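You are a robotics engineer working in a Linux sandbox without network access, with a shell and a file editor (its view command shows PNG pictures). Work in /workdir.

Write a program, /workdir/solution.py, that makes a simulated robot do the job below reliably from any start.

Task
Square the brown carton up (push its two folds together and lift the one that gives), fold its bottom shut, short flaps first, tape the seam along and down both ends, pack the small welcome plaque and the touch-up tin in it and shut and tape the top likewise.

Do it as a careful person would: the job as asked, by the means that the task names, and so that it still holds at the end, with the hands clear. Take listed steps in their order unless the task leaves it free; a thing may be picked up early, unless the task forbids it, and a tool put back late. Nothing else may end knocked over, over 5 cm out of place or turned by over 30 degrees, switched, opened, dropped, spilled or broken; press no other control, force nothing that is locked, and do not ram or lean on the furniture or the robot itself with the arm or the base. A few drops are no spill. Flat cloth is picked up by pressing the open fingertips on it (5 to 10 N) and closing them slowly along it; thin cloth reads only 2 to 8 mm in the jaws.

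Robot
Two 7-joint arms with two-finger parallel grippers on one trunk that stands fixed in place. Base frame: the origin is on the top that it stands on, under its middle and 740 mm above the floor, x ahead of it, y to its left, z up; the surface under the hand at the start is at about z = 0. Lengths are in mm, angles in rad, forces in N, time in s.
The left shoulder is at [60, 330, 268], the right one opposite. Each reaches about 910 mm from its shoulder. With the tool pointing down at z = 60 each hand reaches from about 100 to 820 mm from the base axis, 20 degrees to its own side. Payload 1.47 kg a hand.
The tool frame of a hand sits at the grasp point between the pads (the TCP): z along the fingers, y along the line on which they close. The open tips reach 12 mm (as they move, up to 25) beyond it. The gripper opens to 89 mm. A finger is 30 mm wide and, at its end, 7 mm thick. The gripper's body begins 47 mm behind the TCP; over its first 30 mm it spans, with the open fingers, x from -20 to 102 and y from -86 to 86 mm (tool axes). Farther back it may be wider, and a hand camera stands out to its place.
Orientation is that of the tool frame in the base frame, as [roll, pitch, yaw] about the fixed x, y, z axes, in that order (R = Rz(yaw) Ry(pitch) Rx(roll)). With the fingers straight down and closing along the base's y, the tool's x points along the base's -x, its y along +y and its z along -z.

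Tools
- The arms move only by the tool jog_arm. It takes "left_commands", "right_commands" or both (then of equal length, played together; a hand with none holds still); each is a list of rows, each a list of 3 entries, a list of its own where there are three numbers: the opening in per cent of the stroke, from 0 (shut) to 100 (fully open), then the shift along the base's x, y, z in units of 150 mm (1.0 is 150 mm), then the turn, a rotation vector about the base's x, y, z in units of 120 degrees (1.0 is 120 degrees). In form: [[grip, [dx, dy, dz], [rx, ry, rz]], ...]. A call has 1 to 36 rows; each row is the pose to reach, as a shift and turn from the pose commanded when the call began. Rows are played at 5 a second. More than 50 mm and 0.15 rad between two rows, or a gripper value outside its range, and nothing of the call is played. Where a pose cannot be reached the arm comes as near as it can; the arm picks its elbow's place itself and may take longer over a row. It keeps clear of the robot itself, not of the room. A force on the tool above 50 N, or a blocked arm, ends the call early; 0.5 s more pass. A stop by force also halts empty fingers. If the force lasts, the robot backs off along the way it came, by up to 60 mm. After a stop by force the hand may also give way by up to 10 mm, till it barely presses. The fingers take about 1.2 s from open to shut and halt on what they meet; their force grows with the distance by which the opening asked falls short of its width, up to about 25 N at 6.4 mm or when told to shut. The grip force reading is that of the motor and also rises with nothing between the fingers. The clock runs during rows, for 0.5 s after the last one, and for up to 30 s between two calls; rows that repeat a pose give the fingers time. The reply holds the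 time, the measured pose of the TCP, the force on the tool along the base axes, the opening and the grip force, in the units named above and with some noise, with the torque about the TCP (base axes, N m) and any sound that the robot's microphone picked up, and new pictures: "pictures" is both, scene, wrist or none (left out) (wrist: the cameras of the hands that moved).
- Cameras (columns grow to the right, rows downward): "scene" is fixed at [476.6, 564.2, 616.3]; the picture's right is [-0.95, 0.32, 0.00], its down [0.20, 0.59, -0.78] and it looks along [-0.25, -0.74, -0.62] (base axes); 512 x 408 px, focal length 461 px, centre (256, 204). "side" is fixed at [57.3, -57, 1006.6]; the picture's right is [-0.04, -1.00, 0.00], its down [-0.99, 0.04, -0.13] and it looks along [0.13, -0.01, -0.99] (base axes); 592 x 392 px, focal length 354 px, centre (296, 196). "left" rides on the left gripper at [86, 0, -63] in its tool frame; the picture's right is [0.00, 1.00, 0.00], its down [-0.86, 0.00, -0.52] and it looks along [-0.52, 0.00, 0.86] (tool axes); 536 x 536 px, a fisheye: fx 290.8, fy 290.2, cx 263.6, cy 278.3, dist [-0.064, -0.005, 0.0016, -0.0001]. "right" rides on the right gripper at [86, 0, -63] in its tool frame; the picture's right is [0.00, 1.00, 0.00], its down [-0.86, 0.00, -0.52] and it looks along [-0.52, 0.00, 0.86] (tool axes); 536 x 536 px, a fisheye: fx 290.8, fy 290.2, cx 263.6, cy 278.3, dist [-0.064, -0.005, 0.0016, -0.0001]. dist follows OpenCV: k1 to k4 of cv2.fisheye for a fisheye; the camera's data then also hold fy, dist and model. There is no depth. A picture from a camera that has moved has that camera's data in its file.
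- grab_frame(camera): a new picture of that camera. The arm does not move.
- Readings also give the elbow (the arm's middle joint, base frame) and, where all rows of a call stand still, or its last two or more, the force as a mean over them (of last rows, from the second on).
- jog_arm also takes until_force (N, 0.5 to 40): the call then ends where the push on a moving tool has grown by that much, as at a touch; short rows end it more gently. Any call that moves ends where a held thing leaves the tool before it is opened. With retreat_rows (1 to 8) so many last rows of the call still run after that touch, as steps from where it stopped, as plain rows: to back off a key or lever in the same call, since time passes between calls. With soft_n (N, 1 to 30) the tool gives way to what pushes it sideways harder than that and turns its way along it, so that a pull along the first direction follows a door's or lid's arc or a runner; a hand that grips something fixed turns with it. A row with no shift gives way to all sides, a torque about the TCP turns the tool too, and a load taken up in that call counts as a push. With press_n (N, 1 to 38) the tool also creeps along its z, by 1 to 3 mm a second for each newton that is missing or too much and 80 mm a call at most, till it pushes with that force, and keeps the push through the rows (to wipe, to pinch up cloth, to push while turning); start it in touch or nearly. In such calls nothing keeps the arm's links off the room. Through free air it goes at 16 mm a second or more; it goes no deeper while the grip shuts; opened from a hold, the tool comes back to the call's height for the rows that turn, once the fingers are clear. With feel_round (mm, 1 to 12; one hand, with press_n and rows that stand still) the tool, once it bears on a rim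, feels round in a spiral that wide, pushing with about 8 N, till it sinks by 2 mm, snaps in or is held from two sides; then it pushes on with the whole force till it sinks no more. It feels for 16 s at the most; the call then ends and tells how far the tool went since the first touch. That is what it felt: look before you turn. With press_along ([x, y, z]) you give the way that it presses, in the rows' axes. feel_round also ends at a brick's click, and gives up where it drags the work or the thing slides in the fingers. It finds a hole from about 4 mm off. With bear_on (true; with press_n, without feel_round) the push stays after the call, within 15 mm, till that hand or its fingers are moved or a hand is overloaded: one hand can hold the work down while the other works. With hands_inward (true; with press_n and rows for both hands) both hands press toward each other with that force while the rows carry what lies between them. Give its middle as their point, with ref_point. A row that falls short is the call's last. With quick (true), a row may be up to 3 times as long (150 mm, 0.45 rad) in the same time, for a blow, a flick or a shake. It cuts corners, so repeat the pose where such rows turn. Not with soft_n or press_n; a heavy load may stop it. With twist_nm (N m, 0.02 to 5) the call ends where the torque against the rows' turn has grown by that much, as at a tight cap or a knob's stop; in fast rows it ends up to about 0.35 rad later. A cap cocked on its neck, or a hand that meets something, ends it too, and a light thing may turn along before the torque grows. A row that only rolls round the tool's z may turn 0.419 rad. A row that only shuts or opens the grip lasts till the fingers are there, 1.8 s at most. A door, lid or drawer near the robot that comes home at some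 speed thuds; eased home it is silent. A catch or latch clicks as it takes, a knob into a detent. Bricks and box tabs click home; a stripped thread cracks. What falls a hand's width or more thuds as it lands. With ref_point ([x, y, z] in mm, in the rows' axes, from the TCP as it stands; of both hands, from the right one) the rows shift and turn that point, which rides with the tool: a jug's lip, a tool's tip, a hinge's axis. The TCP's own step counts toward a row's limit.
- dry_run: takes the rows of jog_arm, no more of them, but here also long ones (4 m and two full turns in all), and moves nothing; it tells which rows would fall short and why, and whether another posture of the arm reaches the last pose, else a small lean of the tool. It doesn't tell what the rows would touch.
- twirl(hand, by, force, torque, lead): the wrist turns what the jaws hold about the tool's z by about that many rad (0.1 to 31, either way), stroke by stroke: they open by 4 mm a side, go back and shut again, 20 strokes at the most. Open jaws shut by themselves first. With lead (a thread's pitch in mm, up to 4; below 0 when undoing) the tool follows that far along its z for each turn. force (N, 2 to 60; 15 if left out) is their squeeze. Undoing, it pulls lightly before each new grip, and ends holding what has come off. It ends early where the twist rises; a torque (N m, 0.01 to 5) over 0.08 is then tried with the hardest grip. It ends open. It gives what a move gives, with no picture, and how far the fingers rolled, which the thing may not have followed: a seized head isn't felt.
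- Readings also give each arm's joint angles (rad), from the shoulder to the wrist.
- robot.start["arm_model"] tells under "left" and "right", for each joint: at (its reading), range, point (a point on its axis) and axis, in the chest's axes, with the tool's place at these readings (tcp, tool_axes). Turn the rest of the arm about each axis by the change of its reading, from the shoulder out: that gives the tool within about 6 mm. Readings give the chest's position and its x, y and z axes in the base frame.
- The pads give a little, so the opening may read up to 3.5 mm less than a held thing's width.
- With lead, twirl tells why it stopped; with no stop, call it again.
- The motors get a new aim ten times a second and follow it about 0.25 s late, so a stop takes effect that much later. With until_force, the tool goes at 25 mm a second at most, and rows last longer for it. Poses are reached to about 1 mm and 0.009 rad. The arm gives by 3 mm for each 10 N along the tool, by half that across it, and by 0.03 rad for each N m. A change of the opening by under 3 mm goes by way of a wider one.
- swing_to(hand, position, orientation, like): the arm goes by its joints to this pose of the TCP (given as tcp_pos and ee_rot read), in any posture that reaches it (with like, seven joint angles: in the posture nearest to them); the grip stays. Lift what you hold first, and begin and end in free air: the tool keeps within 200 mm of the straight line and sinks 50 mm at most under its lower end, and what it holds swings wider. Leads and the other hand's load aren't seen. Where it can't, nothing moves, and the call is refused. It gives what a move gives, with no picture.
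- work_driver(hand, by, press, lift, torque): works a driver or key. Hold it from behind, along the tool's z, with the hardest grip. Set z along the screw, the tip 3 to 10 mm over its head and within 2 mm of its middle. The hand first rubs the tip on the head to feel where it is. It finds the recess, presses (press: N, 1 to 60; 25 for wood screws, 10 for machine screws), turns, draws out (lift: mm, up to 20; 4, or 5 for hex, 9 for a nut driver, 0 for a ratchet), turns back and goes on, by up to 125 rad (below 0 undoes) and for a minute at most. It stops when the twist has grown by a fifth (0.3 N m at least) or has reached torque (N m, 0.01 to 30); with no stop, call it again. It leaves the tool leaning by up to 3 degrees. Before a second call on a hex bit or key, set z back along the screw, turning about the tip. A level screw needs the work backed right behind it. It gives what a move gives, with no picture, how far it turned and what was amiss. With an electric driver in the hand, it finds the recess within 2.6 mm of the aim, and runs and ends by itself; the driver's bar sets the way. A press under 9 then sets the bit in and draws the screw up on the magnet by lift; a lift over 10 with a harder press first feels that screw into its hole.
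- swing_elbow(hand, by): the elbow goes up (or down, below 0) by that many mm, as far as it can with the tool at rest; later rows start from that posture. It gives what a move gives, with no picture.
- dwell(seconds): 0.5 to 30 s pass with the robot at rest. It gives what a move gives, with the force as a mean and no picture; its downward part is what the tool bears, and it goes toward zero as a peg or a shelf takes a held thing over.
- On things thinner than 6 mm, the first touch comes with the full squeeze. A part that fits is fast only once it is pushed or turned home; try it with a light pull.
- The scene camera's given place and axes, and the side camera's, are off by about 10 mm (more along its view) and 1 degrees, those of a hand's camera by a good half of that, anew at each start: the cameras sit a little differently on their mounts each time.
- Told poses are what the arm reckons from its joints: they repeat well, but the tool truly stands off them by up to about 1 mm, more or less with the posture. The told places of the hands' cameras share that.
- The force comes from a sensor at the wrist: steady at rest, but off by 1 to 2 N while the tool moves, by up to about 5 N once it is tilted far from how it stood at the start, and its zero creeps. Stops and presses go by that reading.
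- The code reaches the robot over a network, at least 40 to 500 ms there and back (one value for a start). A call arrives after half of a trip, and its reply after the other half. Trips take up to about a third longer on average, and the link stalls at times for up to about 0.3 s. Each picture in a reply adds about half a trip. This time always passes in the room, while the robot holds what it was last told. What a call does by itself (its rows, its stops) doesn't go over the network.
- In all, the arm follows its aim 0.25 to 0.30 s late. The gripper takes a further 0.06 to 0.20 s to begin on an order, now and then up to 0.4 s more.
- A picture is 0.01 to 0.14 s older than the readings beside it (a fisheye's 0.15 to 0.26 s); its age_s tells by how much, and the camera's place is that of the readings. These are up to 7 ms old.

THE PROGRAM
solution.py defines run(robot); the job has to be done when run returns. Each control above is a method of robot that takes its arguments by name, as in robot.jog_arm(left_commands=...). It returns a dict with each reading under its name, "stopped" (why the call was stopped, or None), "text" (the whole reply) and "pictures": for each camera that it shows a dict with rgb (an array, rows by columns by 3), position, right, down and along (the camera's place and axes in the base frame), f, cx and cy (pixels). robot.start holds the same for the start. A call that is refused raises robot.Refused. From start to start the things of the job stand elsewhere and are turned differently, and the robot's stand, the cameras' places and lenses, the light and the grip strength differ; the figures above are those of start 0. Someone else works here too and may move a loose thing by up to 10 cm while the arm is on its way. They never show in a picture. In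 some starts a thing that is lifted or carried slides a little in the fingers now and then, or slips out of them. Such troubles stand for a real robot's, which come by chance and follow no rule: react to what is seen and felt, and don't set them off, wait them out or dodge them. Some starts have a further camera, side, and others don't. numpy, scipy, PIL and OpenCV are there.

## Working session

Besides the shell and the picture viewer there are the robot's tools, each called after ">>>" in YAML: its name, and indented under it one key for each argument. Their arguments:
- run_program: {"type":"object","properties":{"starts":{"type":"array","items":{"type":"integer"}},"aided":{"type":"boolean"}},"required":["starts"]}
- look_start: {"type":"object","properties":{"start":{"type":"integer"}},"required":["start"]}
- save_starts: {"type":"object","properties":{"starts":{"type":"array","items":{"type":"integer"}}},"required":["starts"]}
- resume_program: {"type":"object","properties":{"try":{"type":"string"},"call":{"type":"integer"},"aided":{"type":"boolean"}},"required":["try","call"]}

Start 0 reads:
clock: 0.0
left_tcp_pos: [525.6, 10.8, 256.3]
left_ee_rot: [-3.141, -0.002, -3.14]
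left_force: [0.0, 0.0, 0.0]
left_wrist_torque: [0.0, 0.0, 0.0]
left_gripper_width: 88.8
left_grip_force: 0.0
left_joint angles: [0.222, 0.339, 0.459, 1.562, -0.154, 1.281, -2.44]
left_elbow: [192.9, 275.9, 529.1]
right_tcp_pos: [354.9, -296.4, 335.2]
right_ee_rot: [3.141, 0.0, -3.14]
right_force: [0.0, 0.0, 0.0]
right_wrist_torque: [0.0, 0.0, 0.0]
right_gripper_width: 88.8
right_grip_force: 0.0
right_joint angles: [1.23, -0.92, -0.674, 2.244, -0.522, 1.679, -2.424]
right_elbow: [22.1, -536.8, 477.9]
chest position: [-0.1, -0.1, 268.0]
chest axes: [[1.0, 0.0004, 0.0], [-0.0004, 1.0, 0.0], [0.0, 0.0, 1.0]]
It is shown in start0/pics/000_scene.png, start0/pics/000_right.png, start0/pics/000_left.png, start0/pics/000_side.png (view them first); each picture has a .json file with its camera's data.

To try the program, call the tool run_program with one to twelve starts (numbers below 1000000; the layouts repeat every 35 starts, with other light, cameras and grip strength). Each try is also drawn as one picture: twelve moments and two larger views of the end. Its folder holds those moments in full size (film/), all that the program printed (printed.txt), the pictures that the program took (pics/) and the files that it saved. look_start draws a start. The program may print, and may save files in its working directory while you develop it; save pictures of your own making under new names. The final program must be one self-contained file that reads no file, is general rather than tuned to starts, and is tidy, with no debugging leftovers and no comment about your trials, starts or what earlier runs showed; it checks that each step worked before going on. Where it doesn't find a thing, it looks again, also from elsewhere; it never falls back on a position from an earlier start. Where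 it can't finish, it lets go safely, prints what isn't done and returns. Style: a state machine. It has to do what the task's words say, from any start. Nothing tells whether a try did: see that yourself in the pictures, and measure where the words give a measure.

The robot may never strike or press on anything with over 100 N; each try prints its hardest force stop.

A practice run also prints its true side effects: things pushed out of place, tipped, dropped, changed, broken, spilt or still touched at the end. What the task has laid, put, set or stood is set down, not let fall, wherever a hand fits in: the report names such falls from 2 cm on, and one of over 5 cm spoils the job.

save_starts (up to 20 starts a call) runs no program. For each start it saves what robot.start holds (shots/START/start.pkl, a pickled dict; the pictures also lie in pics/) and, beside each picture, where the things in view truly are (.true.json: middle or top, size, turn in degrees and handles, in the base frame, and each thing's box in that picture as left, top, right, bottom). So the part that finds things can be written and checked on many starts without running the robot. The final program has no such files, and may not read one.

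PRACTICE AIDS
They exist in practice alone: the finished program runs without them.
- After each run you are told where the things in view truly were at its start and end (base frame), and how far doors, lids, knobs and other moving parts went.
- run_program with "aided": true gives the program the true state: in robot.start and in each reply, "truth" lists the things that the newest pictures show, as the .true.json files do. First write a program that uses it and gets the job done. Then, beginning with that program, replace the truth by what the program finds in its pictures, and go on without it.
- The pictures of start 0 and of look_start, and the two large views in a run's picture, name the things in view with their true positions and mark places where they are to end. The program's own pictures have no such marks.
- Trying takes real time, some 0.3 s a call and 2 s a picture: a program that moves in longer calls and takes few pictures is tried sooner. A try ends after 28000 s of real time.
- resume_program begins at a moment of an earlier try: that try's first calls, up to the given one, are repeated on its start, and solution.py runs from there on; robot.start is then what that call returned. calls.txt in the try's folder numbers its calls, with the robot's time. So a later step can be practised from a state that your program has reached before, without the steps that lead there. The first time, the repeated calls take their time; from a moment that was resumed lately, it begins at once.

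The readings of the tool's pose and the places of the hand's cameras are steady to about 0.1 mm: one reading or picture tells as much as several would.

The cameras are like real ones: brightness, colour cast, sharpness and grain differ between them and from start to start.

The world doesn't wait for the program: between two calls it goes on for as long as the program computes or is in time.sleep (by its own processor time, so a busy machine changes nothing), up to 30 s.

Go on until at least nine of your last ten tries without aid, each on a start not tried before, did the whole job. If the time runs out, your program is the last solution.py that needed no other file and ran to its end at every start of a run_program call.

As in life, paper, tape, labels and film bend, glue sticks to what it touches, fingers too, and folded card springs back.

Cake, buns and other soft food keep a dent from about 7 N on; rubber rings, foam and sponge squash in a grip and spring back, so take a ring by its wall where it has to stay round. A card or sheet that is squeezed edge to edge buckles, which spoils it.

```bash
cd /workdir; ls -laR . | head -50; cat start0/pics/*.json; nproc; free -g; python3 -V
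```

```text
.:
total 16
drwxr-xr-x  4 agent agent 4096 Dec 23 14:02 .
drwxr-xr-x 22 root  root  4096 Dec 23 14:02 ..
drwxr-xr-x  2 agent agent 4096 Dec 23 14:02 pics
drwxr-xr-x  3 agent agent 4096 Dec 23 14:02 start0

./pics:
total 8
drwxr-xr-x 2 agent agent 4096 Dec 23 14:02 .
drwxr-xr-x 4 agent agent 4096 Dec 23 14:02 ..

./start0:
total 12
drwxr-xr-x 3 agent agent 4096 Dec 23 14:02 .
drwxr-xr-x 4 agent agent 4096 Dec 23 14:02 ..
drwxr-xr-x 2 agent agent 4096 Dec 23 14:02 pics

./start0/pics:
total 1356
drwxr-xr-x 2 agent agent   4096 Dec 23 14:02 .
drwxr-xr-x 3 agent agent   4096 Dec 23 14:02 ..
-rw-r--r-- 1 agent agent    264 Jan  1  1970 000_left.json
-rw-r--r-- 1 agent agent 326245 Jan  1  1970 000_left.png
-rw-r--r-- 1 agent agent    269 Jan  1  1970 000_right.json
-rw-r--r-- 1 agent agent 379004 Jan  1  1970 000_right.png
-rw-r--r-- 1 agent agent    192 Jan  1  1970 000_scene.json
-rw-r--r-- 1 agent agent 334997 Jan  1  1970 000_scene.png
-rw-r--r-- 1 agent agent    195 Jan  1  1970 000_side.json
-rw-r--r-- 1 agent agent 315747 Jan  1  1970 000_side.png
{"position": [439.4, 10.6, 320.9], "right": [-0.0, 1.0, 0.0008], "down": [0.8568, -0.0003, 0.5157], "along": [0.5157, 0.0006, -0.8568], "f": 290.8, "cx": 263.6, "cy": 278.3, "fy": 290.2, "dist": [-0.064, -0.005, 0.0016, -0.0001], "model": "fisheye", "age_s": 0.25}{"position": [268.7, -295.1, 399.0], "right": [0.0002, 1.0, 0.0007], "down": [0.8558, -0.0005, 0.5172], "along": [0.5172, 0.0004, -0.8558], "f": 290.8, "cx": 263.6, "cy": 278.3, "fy": 290.2, "dist": [-0.064, -0.005, 0.0016, -0.0001], "model": "fisheye", "age_s": 0.223}{"position": [476.6, 564.2, 616.3], "right": [-0.9464, 0.323, 0.0], "down": [0.2002, 0.5868, -0.7846], "along": [-0.2534, -0.7426, -0.62], "f": 461.0, "cx": 256.0, "cy": 204.0, "age_s": 0.017}{"position":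 [57.3, -57.0, 1006.6], "right": [-0.043, -0.9991, 0.0], "down": [-0.9904, 0.0426, -0.1314], "along": [0.1313, -0.0056, -0.9913], "f": 354.0, "cx": 296.0, "cy": 196.0, "age_s": 0.039}2
               total        used        free      shared  buff/cache   available
Mem:               3           0           3           0           0           3
Swap:              0           0           0
Python 3.13.15
```

View /workdir/start0/pics/000_scene.png

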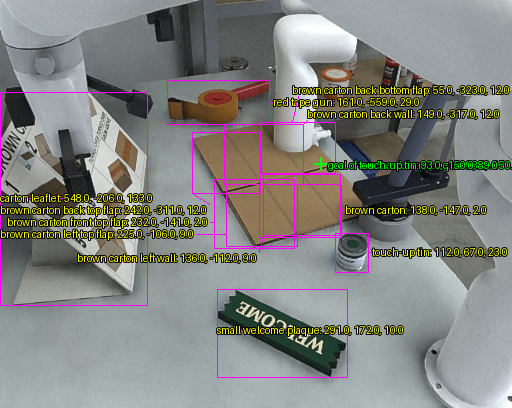

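View /workdir/start0/pics/000_right.png

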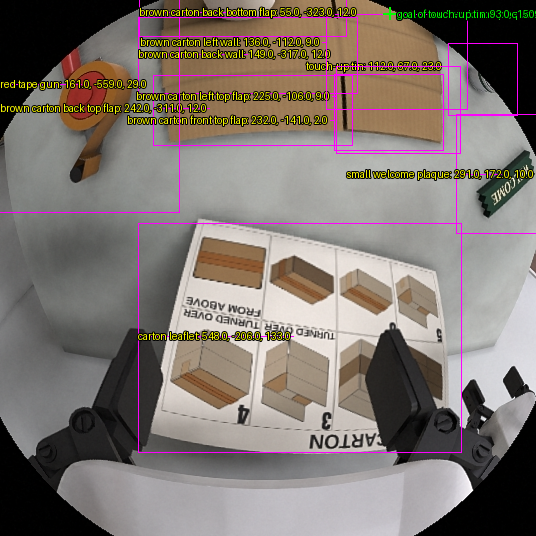

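View /workdir/start0/pics/000_left.png

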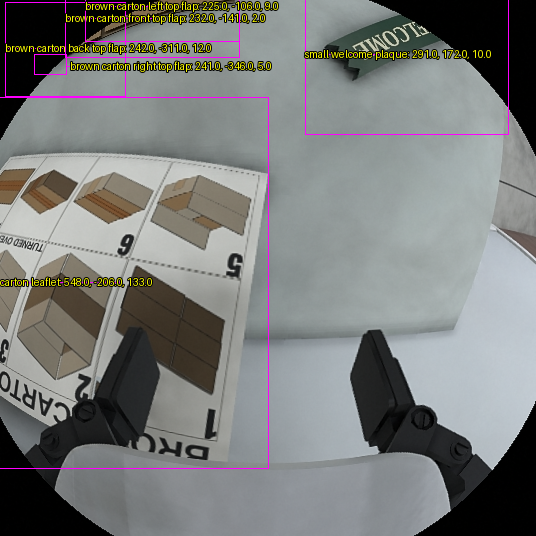

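View /workdir/start0/pics/000_side.png

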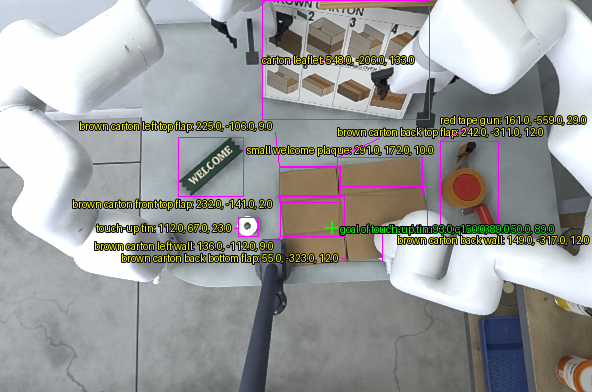

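>>> save_starts:
  starts: [0,1,2,3,4,5,6,7,8,9,10,11,12,13,14,15,16,17,18,19]

```text
shots/0: start.pkl, pics/000_scene.true.json, pics/000_right.true.json, pics/000_left.true.json, pics/000_side.true.json
shots/1: start.pkl, pics/000_scene.true.json, pics/000_right.true.json, pics/000_left.true.json, pics/000_side.true.json
shots/2: start.pkl, pics/000_scene.true.json, pics/000_right.true.json, pics/000_left.true.json, pics/000_side.true.json
shots/3: start.pkl, pics/000_scene.true.json, pics/000_right.true.json, pics/000_left.true.json, pics/000_side.true.json
shots/4: start.pkl, pics/000_scene.true.json, pics/000_right.true.json, pics/000_left.true.json, pics/000_side.true.json
shots/5: start.pkl, pics/000_scene.true.json, pics/000_right.true.json, pics/000_left.true.json, pics/000_side.true.json
shots/6: start.pkl, pics/000_scene.true.json, pics/000_right.true.json, pics/000_left.true.json, pics/000_side.true.json
shots/7: start.pkl, pics/000_scene.true.json, pics/000_right.true.json, pics/000_left.true.json, pics/000_side.true.json
shots/8: start.pkl, pics/000_scene.true.json, pics/000_right.true.json, pics/000_left.true.json, pics/000_side.true.json
shots/9: start.pkl, pics/000_scene.true.json, pics/000_right.true.json, pics/000_left.true.json, pics/000_side.true.json
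shots/10: start.pkl, pics/000_scene.true.json, pics/000_right.true.json, pics/000_left.true.json, pics/000_side.true.json
shots/11: start.pkl, pics/000_scene.true.json, pics/000_right.true.json, pics/000_left.true.json, pics/000_side.true.json
shots/12: start.pkl, pics/000_scene.true.json, pics/000_right.true.json, pics/000_left.true.json, pics/000_side.true.json
shots/13: start.pkl, pics/000_scene.true.json, pics/000_right.true.json, pics/000_left.true.json, pics/000_side.true.json
shots/14: start.pkl, pics/000_scene.true.json, pics/000_right.true.json, pics/000_left.true.json, pics/000_side.true.json
shots/15: start.pkl, pics/000_scene.true.json, pics/000_right.true.json, pics/000_left.true.json, pics/000_side.true.json
shots/16: start.pkl, pics/000_scene.true.json, pics/000_right.true.json, pics/000_left.true.json, pics/000_side.true.json
shots/17: start.pkl, pics/000_scene.true.json, pics/000_right.true.json, pics/000_left.true.json, pics/000_side.true.json
shots/18: start.pkl, pics/000_scene.true.json, pics/000_right.true.json, pics/000_left.true.json, pics/000_side.true.json
shots/19: start.pkl, pics/000_scene.true.json, pics/000_right.true.json, pics/000_left.true.json, pics/000_side.true.json
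```

```bash
cd /workdir; ls -R shots | head -40; for f in shots/0/pics/*.true.json; do echo $f; python3 -m json.tool --compact $f; done
```

```text
shots:
0
1
10
11
12
13
14
15
16
17
18
19
2
3
4
5
6
7
8
9

shots/0:
pics
start.pkl

shots/0/pics:
000_left.json
000_left.png
000_left.true.json
000_right.json
000_right.png
000_right.true.json
000_scene.json
000_scene.png
000_scene.true.json
000_side.json
000_side.png
000_side.true.json

shots/0/pics/000_left.true.json
{"time_s":0.0,"things":[{"name":"brown carton","centre":[138.0,-147.0,2.0],"size":[240.0,101.0,4.0],"yaw":-86.0,"tilt":0,"foot_top_z":[0.0,4.0]},{"name":"small welcome plaque","centre":[291.0,172.0,10.0],"size":[200.0,52.0,19.0],"yaw":-50.0,"tilt":0,"foot_top_z":[0.0,19.0],"box":[305,-20,508,134]},{"name":"brown carton inside","top":[93.0,-150.0,89.0],"size":[228.0,158.0],"yaw":-86.0},{"name":"touch-up tin","centre":[112.0,67.0,23.0],"size":[51.0,51.0,46.0],"yaw":123.0,"tilt":0,"foot_top_z":[0.0,46.0]},{"name":"carton leaflet","centre":[548.0,-206.0,133.0],"size":[420.0,193.0,265.0],"yaw":-102.0,"tilt":0,"foot_top_z":[0.0,265.0],"box":[-25,97,268,468]},{"name":"brown carton back top flap","centre":[242.0,-311.0,12.0],"handles":[[277.0,-308.0,12.0]],"moves":"turns","axis":[-0.06,1.0,0.0],"pivot":[199.0,-313.0,12.0],"now":0.0,"shut_open":[90.0,0.0],"box":[5,2,125,96]},{"name":"brown carton right top flap","centre":[241.0,-346.0,5.0],"handles":[[275.0,-344.0,5.0]],"moves":"turns","axis":[0.06,-1.0,0.03],"pivot":[198.0,-349.0,5.0],"now":-0.0,"shut_open":[90.0,0.0],"box":[34,54,66,74]},{"name":"brown carton back wall","centre":[149.0,-317.0,12.0],"moves":"turns","axis":[-1.0,-0.06,0.0],"pivot":[156.0,-436.0,10.0],"now":178.0,"shut_open":[90.0,0.0]},{"name":"brown carton front top flap","centre":[232.0,-141.0,2.0],"handles":[[266.0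,-139.0,2.0]],"moves":"turns","axis":[0.06,-1.0,0.0],"pivot":[189.0,-144.0,2.0],"now":0.0,"shut_open":[90.0,0.0],"box":[65,-21,239,57]},{"name":"brown carton left top flap","centre":[225.0,-106.0,9.0],"handles":[[260.0,-104.0,9.0]],"moves":"turns","axis":[-0.06,1.0,-0.03],"pivot":[182.0,-109.0,9.0],"now":0.0,"shut_open":[90.0,0.0],"box":[85,-21,239,41]},{"name":"red tape gun","centre":[161.0,-559.0,29.0],"size":[307.0,125.0,58.0],"yaw":17.0,"tilt":0,"foot_top_z":[0.0,58.0],"handles":[[77.0,-603.0,29.0]]},{"name":"brown carton left wall","centre":[136.0,-112.0,9.0],"moves":"turns","axis":[-1.0,-0.06,0.0],"pivot":[141.0,-197.0,10.0],"now":2.0,"shut_open":[90.0,0.0]},{"name":"brown carton back bottom flap","centre":[55.0,-323.0,12.0],"handles":[[23.0,-364.0,12.0]],"moves":"turns","axis":[0.06,-1.0,0.0],"pivot":[98.0,-320.0,12.0],"now":0.0,"shut_open":[90.0,0.0]}]}
shots/0/pics/000_right.true.json
{"time_s":0.0,"things":[{"name":"brown carton","centre":[138.0,-147.0,2.0],"size":[240.0,101.0,4.0],"yaw":-86.0,"tilt":0,"foot_top_z":[0.0,4.0]},{"name":"small welcome plaque","centre":[291.0,172.0,10.0],"size":[200.0,52.0,19.0],"yaw":-50.0,"tilt":0,"foot_top_z":[0.0,19.0],"box":[456,114,547,233]},{"name":"brown carton inside","top":[93.0,-150.0,89.0],"size":[228.0,158.0],"yaw":-86.0},{"name":"touch-up tin","centre":[112.0,67.0,23.0],"size":[51.0,51.0,46.0],"yaw":123.0,"tilt":0,"foot_top_z":[0.0,46.0],"box":[448,43,517,115]},{"name":"carton leaflet","centre":[548.0,-206.0,133.0],"size":[420.0,193.0,265.0],"yaw":-102.0,"tilt":0,"foot_top_z":[0.0,265.0],"box":[138,223,461,452]},{"name":"brown carton back top flap","centre":[242.0,-311.0,12.0],"handles":[[277.0,-308.0,12.0]],"moves":"turns","axis":[-0.06,1.0,0.0],"pivot":[199.0,-313.0,12.0],"now":0.0,"shut_open":[90.0,0.0],"box":[153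,75,352,145]},{"name":"brown carton right top flap","centre":[241.0,-346.0,5.0],"handles":[[275.0,-344.0,5.0]],"moves":"turns","axis":[0.06,-1.0,0.03],"pivot":[198.0,-349.0,5.0],"now":-0.0,"shut_open":[90.0,0.0]},{"name":"brown carton back wall","centre":[149.0,-317.0,12.0],"moves":"turns","axis":[-1.0,-0.06,0.0],"pivot":[156.0,-436.0,10.0],"now":178.0,"shut_open":[90.0,0.0],"box":[138,17,357,93]},{"name":"brown carton front top flap","centre":[232.0,-141.0,2.0],"handles":[[266.0,-139.0,2.0]],"moves":"turns","axis":[0.06,-1.0,0.0],"pivot":[189.0,-144.0,2.0],"now":0.0,"shut_open":[90.0,0.0],"box":[334,74,443,150]},{"name":"brown carton left top flap","centre":[225.0,-106.0,9.0],"handles":[[260.0,-104.0,9.0]],"moves":"turns","axis":[-0.06,1.0,-0.03],"pivot":[182.0,-109.0,9.0],"now":0.0,"shut_open":[90.0,0.0],"box":[336,66,460,153]},{"name":"red tape gun","centre":[161.0,-559.0,29.0],"size":[307.0,125.0,58.0],"yaw":17.0,"tilt":0,"foot_top_z":[0.0,58.0],"handles":[[77.0,-603.0,29.0]],"box":[-17,-13,179,212]},{"name":"brown carton left wall","centre":[136.0,-112.0,9.0],"moves":"turns","axis":[-1.0,-0.06,0.0],"pivot":[141.0,-197.0,10.0],"now":2.0,"shut_open":[90.0,0.0],"box":[326,14,467,109]},{"name":"brown carton back bottom flap","centre":[55.0,-323.0,12.0],"handles":[[23.0,-364.0,12.0]],"moves":"turns","axis":[0.06,-1.0,0.0],"pivot":[98.0,-320.0,12.0],"now":0.0,"shut_open":[90.0,0.0],"box":[139,-17,346,36]}]}
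shots/0/pics/000_scene.true.json
{"time_s":0.0,"things":[{"name":"brown carton","centre":[138.0,-147.0,2.0],"size":[240.0,101.0,4.0],"yaw":-86.0,"tilt":0,"foot_top_z":[0.0,4.0],"box":[259,184,341,237]},{"name":"small welcome plaque","centre":[291.0,172.0,10.0],"size":[200.0,52.0,19.0],"yaw":-50.0,"tilt":0,"foot_top_z":[0.0,19.0],"box":[217,289,347,377]},{"name":"brown carton inside","top":[93.0,-150.0,89.0],"size":[228.0,158.0],"yaw":-86.0},{"name":"touch-up tin","centre":[112.0,67.0,23.0],"size":[51.0,51.0,46.0],"yaw":123.0,"tilt":0,"foot_top_z":[0.0,46.0],"box":[335,233,368,272]},{"name":"carton leaflet","centre":[548.0,-206.0,133.0],"size":[420.0,193.0,265.0],"yaw":-102.0,"tilt":0,"foot_top_z":[0.0,265.0],"box":[0,92,147,305]},{"name":"brown carton back top flap","centre":[242.0,-311.0,12.0],"handles":[[277.0,-308.0,12.0]],"moves":"turns","axis":[-0.06,1.0,0.0],"pivot":[199.0,-313.0,12.0],"now":0.0,"shut_open":[90.0,0.0],"box":[192,132,260,193]},{"name":"brown carton right top flap","centre":[241.0,-346.0,5.0],"handles":[[275.0,-344.0,5.0]],"moves":"turns","axis":[0.06,-1.0,0.03],"pivot":[198.0,-349.0,5.0],"now":-0.0,"shut_open":[90.0,0.0]},{"name":"brown carton back wall","centre":[149.0,-317.0,12.0],"moves":"turns","axis":[-1.0,-0.06,0.0],"pivot":[156.0,-436.0,10.0],"now":178.0,"shut_open":[90.0,0.0],"box":[224,124,303,184]},{"name":"brown carton front top flap","centre":[232.0,-141.0,2.0],"handles":[[266.0,-139.0,2.0]],"moves":"turns","axis":[0.06,-1.0,0.0],"pivot":[189.0,-144.0,2.0],"now":0.0,"shut_open":[90.0,0.0],"box":[214,179,294,248]},{"name":"brown carton left top flap","centre":[225.0,-106.0,9.0],"handles":[[260.0,-104.0,9.0]],"moves":"turns","axis":[-0.06,1.0,-0.03],"pivot":[182.0,-109.0,9.0],"now":0.0,"shut_open":[90.0,0.0],"box":[226,184,297,246]},{"name":"red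 tape gun","centre":[161.0,-559.0,29.0],"size":[307.0,125.0,58.0],"yaw":17.0,"tilt":0,"foot_top_z":[0.0,58.0],"handles":[[77.0,-603.0,29.0]],"box":[167,80,269,124]},{"name":"brown carton left wall","centre":[136.0,-112.0,9.0],"moves":"turns","axis":[-1.0,-0.06,0.0],"pivot":[141.0,-197.0,10.0],"now":2.0,"shut_open":[90.0,0.0],"box":[263,174,340,235]},{"name":"brown carton back bottom flap","centre":[55.0,-323.0,12.0],"handles":[[23.0,-364.0,12.0]],"moves":"turns","axis":[0.06,-1.0,0.0],"pivot":[98.0,-320.0,12.0],"now":0.0,"shut_open":[90.0,0.0],"box":[261,122,335,173]}]}
shots/0/pics/000_side.true.json
{"time_s":0.0,"things":[{"name":"brown carton","centre":[138.0,-147.0,2.0],"size":[240.0,101.0,4.0],"yaw":-86.0,"tilt":0,"foot_top_z":[0.0,4.0]},{"name":"small welcome plaque","centre":[291.0,172.0,10.0],"size":[200.0,52.0,19.0],"yaw":-50.0,"tilt":0,"foot_top_z":[0.0,19.0],"box":[178,137,243,196]},{"name":"brown carton inside","top":[93.0,-150.0,89.0],"size":[228.0,158.0],"yaw":-86.0},{"name":"touch-up tin","centre":[112.0,67.0,23.0],"size":[51.0,51.0,46.0],"yaw":123.0,"tilt":0,"foot_top_z":[0.0,46.0],"box":[238,217,258,236]},{"name":"carton leaflet","centre":[548.0,-206.0,133.0],"size":[420.0,193.0,265.0],"yaw":-102.0,"tilt":0,"foot_top_z":[0.0,265.0],"box":[262,0,429,119]},{"name":"brown carton back top flap","centre":[242.0,-311.0,12.0],"handles":[[277.0,-308.0,12.0]],"moves":"turns","axis":[-0.06,1.0,0.0],"pivot":[199.0,-313.0,12.0],"now":0.0,"shut_open":[90.0,0.0],"box":[337,157,422,195]},{"name":"brown carton right top flap","centre":[241.0,-346.0,5.0],"handles":[[275.0,-344.0,5.0]],"moves":"turns","axis":[0.06,-1.0,0.03],"pivot":[198.0,-349.0,5.0],"now":-0.0,"shut_open":[90.0,0.0]},{"name":"brown carton back wall","centre":[149.0,-317.0,12.0],"moves":"turns","axis":[-1.0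,-0.06,0.0],"pivot":[156.0,-436.0,10.0],"now":178.0,"shut_open":[90.0,0.0],"box":[339,186,427,231]},{"name":"brown carton front top flap","centre":[232.0,-141.0,2.0],"handles":[[266.0,-139.0,2.0]],"moves":"turns","axis":[0.06,-1.0,0.0],"pivot":[189.0,-144.0,2.0],"now":0.0,"shut_open":[90.0,0.0],"box":[279,166,340,195]},{"name":"brown carton left top flap","centre":[225.0,-106.0,9.0],"handles":[[260.0,-104.0,9.0]],"moves":"turns","axis":[-0.06,1.0,-0.03],"pivot":[182.0,-109.0,9.0],"now":0.0,"shut_open":[90.0,0.0],"box":[279,167,339,202]},{"name":"red tape gun","centre":[161.0,-559.0,29.0],"size":[307.0,125.0,58.0],"yaw":17.0,"tilt":0,"foot_top_z":[0.0,58.0],"handles":[[77.0,-603.0,29.0]],"box":[440,141,498,231]},{"name":"brown carton left wall","centre":[136.0,-112.0,9.0],"moves":"turns","axis":[-1.0,-0.06,0.0],"pivot":[141.0,-197.0,10.0],"now":2.0,"shut_open":[90.0,0.0],"box":[280,196,344,236]},{"name":"brown carton back bottom flap","centre":[55.0,-323.0,12.0],"handles":[[23.0,-364.0,12.0]],"moves":"turns","axis":[0.06,-1.0,0.0],"pivot":[98.0,-320.0,12.0],"now":0.0,"shut_open":[90.0,0.0],"box":[345,227,382,261]}]}
```

>>> save_starts:
  starts: [20,21,22,23,24,25,26,27,28,29,30,31,32,33,34]

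```text
shots/20: start.pkl, pics/000_scene.true.json, pics/000_right.true.json, pics/000_left.true.json, pics/000_side.true.json
shots/21: start.pkl, pics/000_scene.true.json, pics/000_right.true.json, pics/000_left.true.json, pics/000_side.true.json
shots/22: start.pkl, pics/000_scene.true.json, pics/000_right.true.json, pics/000_left.true.json, pics/000_side.true.json
shots/23: start.pkl, pics/000_scene.true.json, pics/000_right.true.json, pics/000_left.true.json, pics/000_side.true.json
shots/24: start.pkl, pics/000_scene.true.json, pics/000_right.true.json, pics/000_left.true.json, pics/000_side.true.json
shots/25: start.pkl, pics/000_scene.true.json, pics/000_right.true.json, pics/000_left.true.json, pics/000_side.true.json
shots/26: start.pkl, pics/000_scene.true.json, pics/000_right.true.json, pics/000_left.true.json, pics/000_side.true.json
shots/27: start.pkl, pics/000_scene.true.json, pics/000_right.true.json, pics/000_left.true.json, pics/000_side.true.json
shots/28: start.pkl, pics/000_scene.true.json, pics/000_right.true.json, pics/000_left.true.json, pics/000_side.true.json
shots/29: start.pkl, pics/000_scene.true.json, pics/000_right.true.json, pics/000_left.true.json, pics/000_side.true.json
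shots/30: start.pkl, pics/000_scene.true.json, pics/000_right.true.json, pics/000_left.true.json, pics/000_side.true.json
shots/31: start.pkl, pics/000_scene.true.json, pics/000_right.true.json, pics/000_left.true.json, pics/000_side.true.json
shots/32: start.pkl, pics/000_scene.true.json, pics/000_right.true.json, pics/000_left.true.json, pics/000_side.true.json
shots/33: start.pkl, pics/000_scene.true.json, pics/000_right.true.json, pics/000_left.true.json, pics/000_side.true.json
shots/34: start.pkl, pics/000_scene.true.json, pics/000_right.true.json, pics/000_left.true.json, pics/000_side.true.json
```

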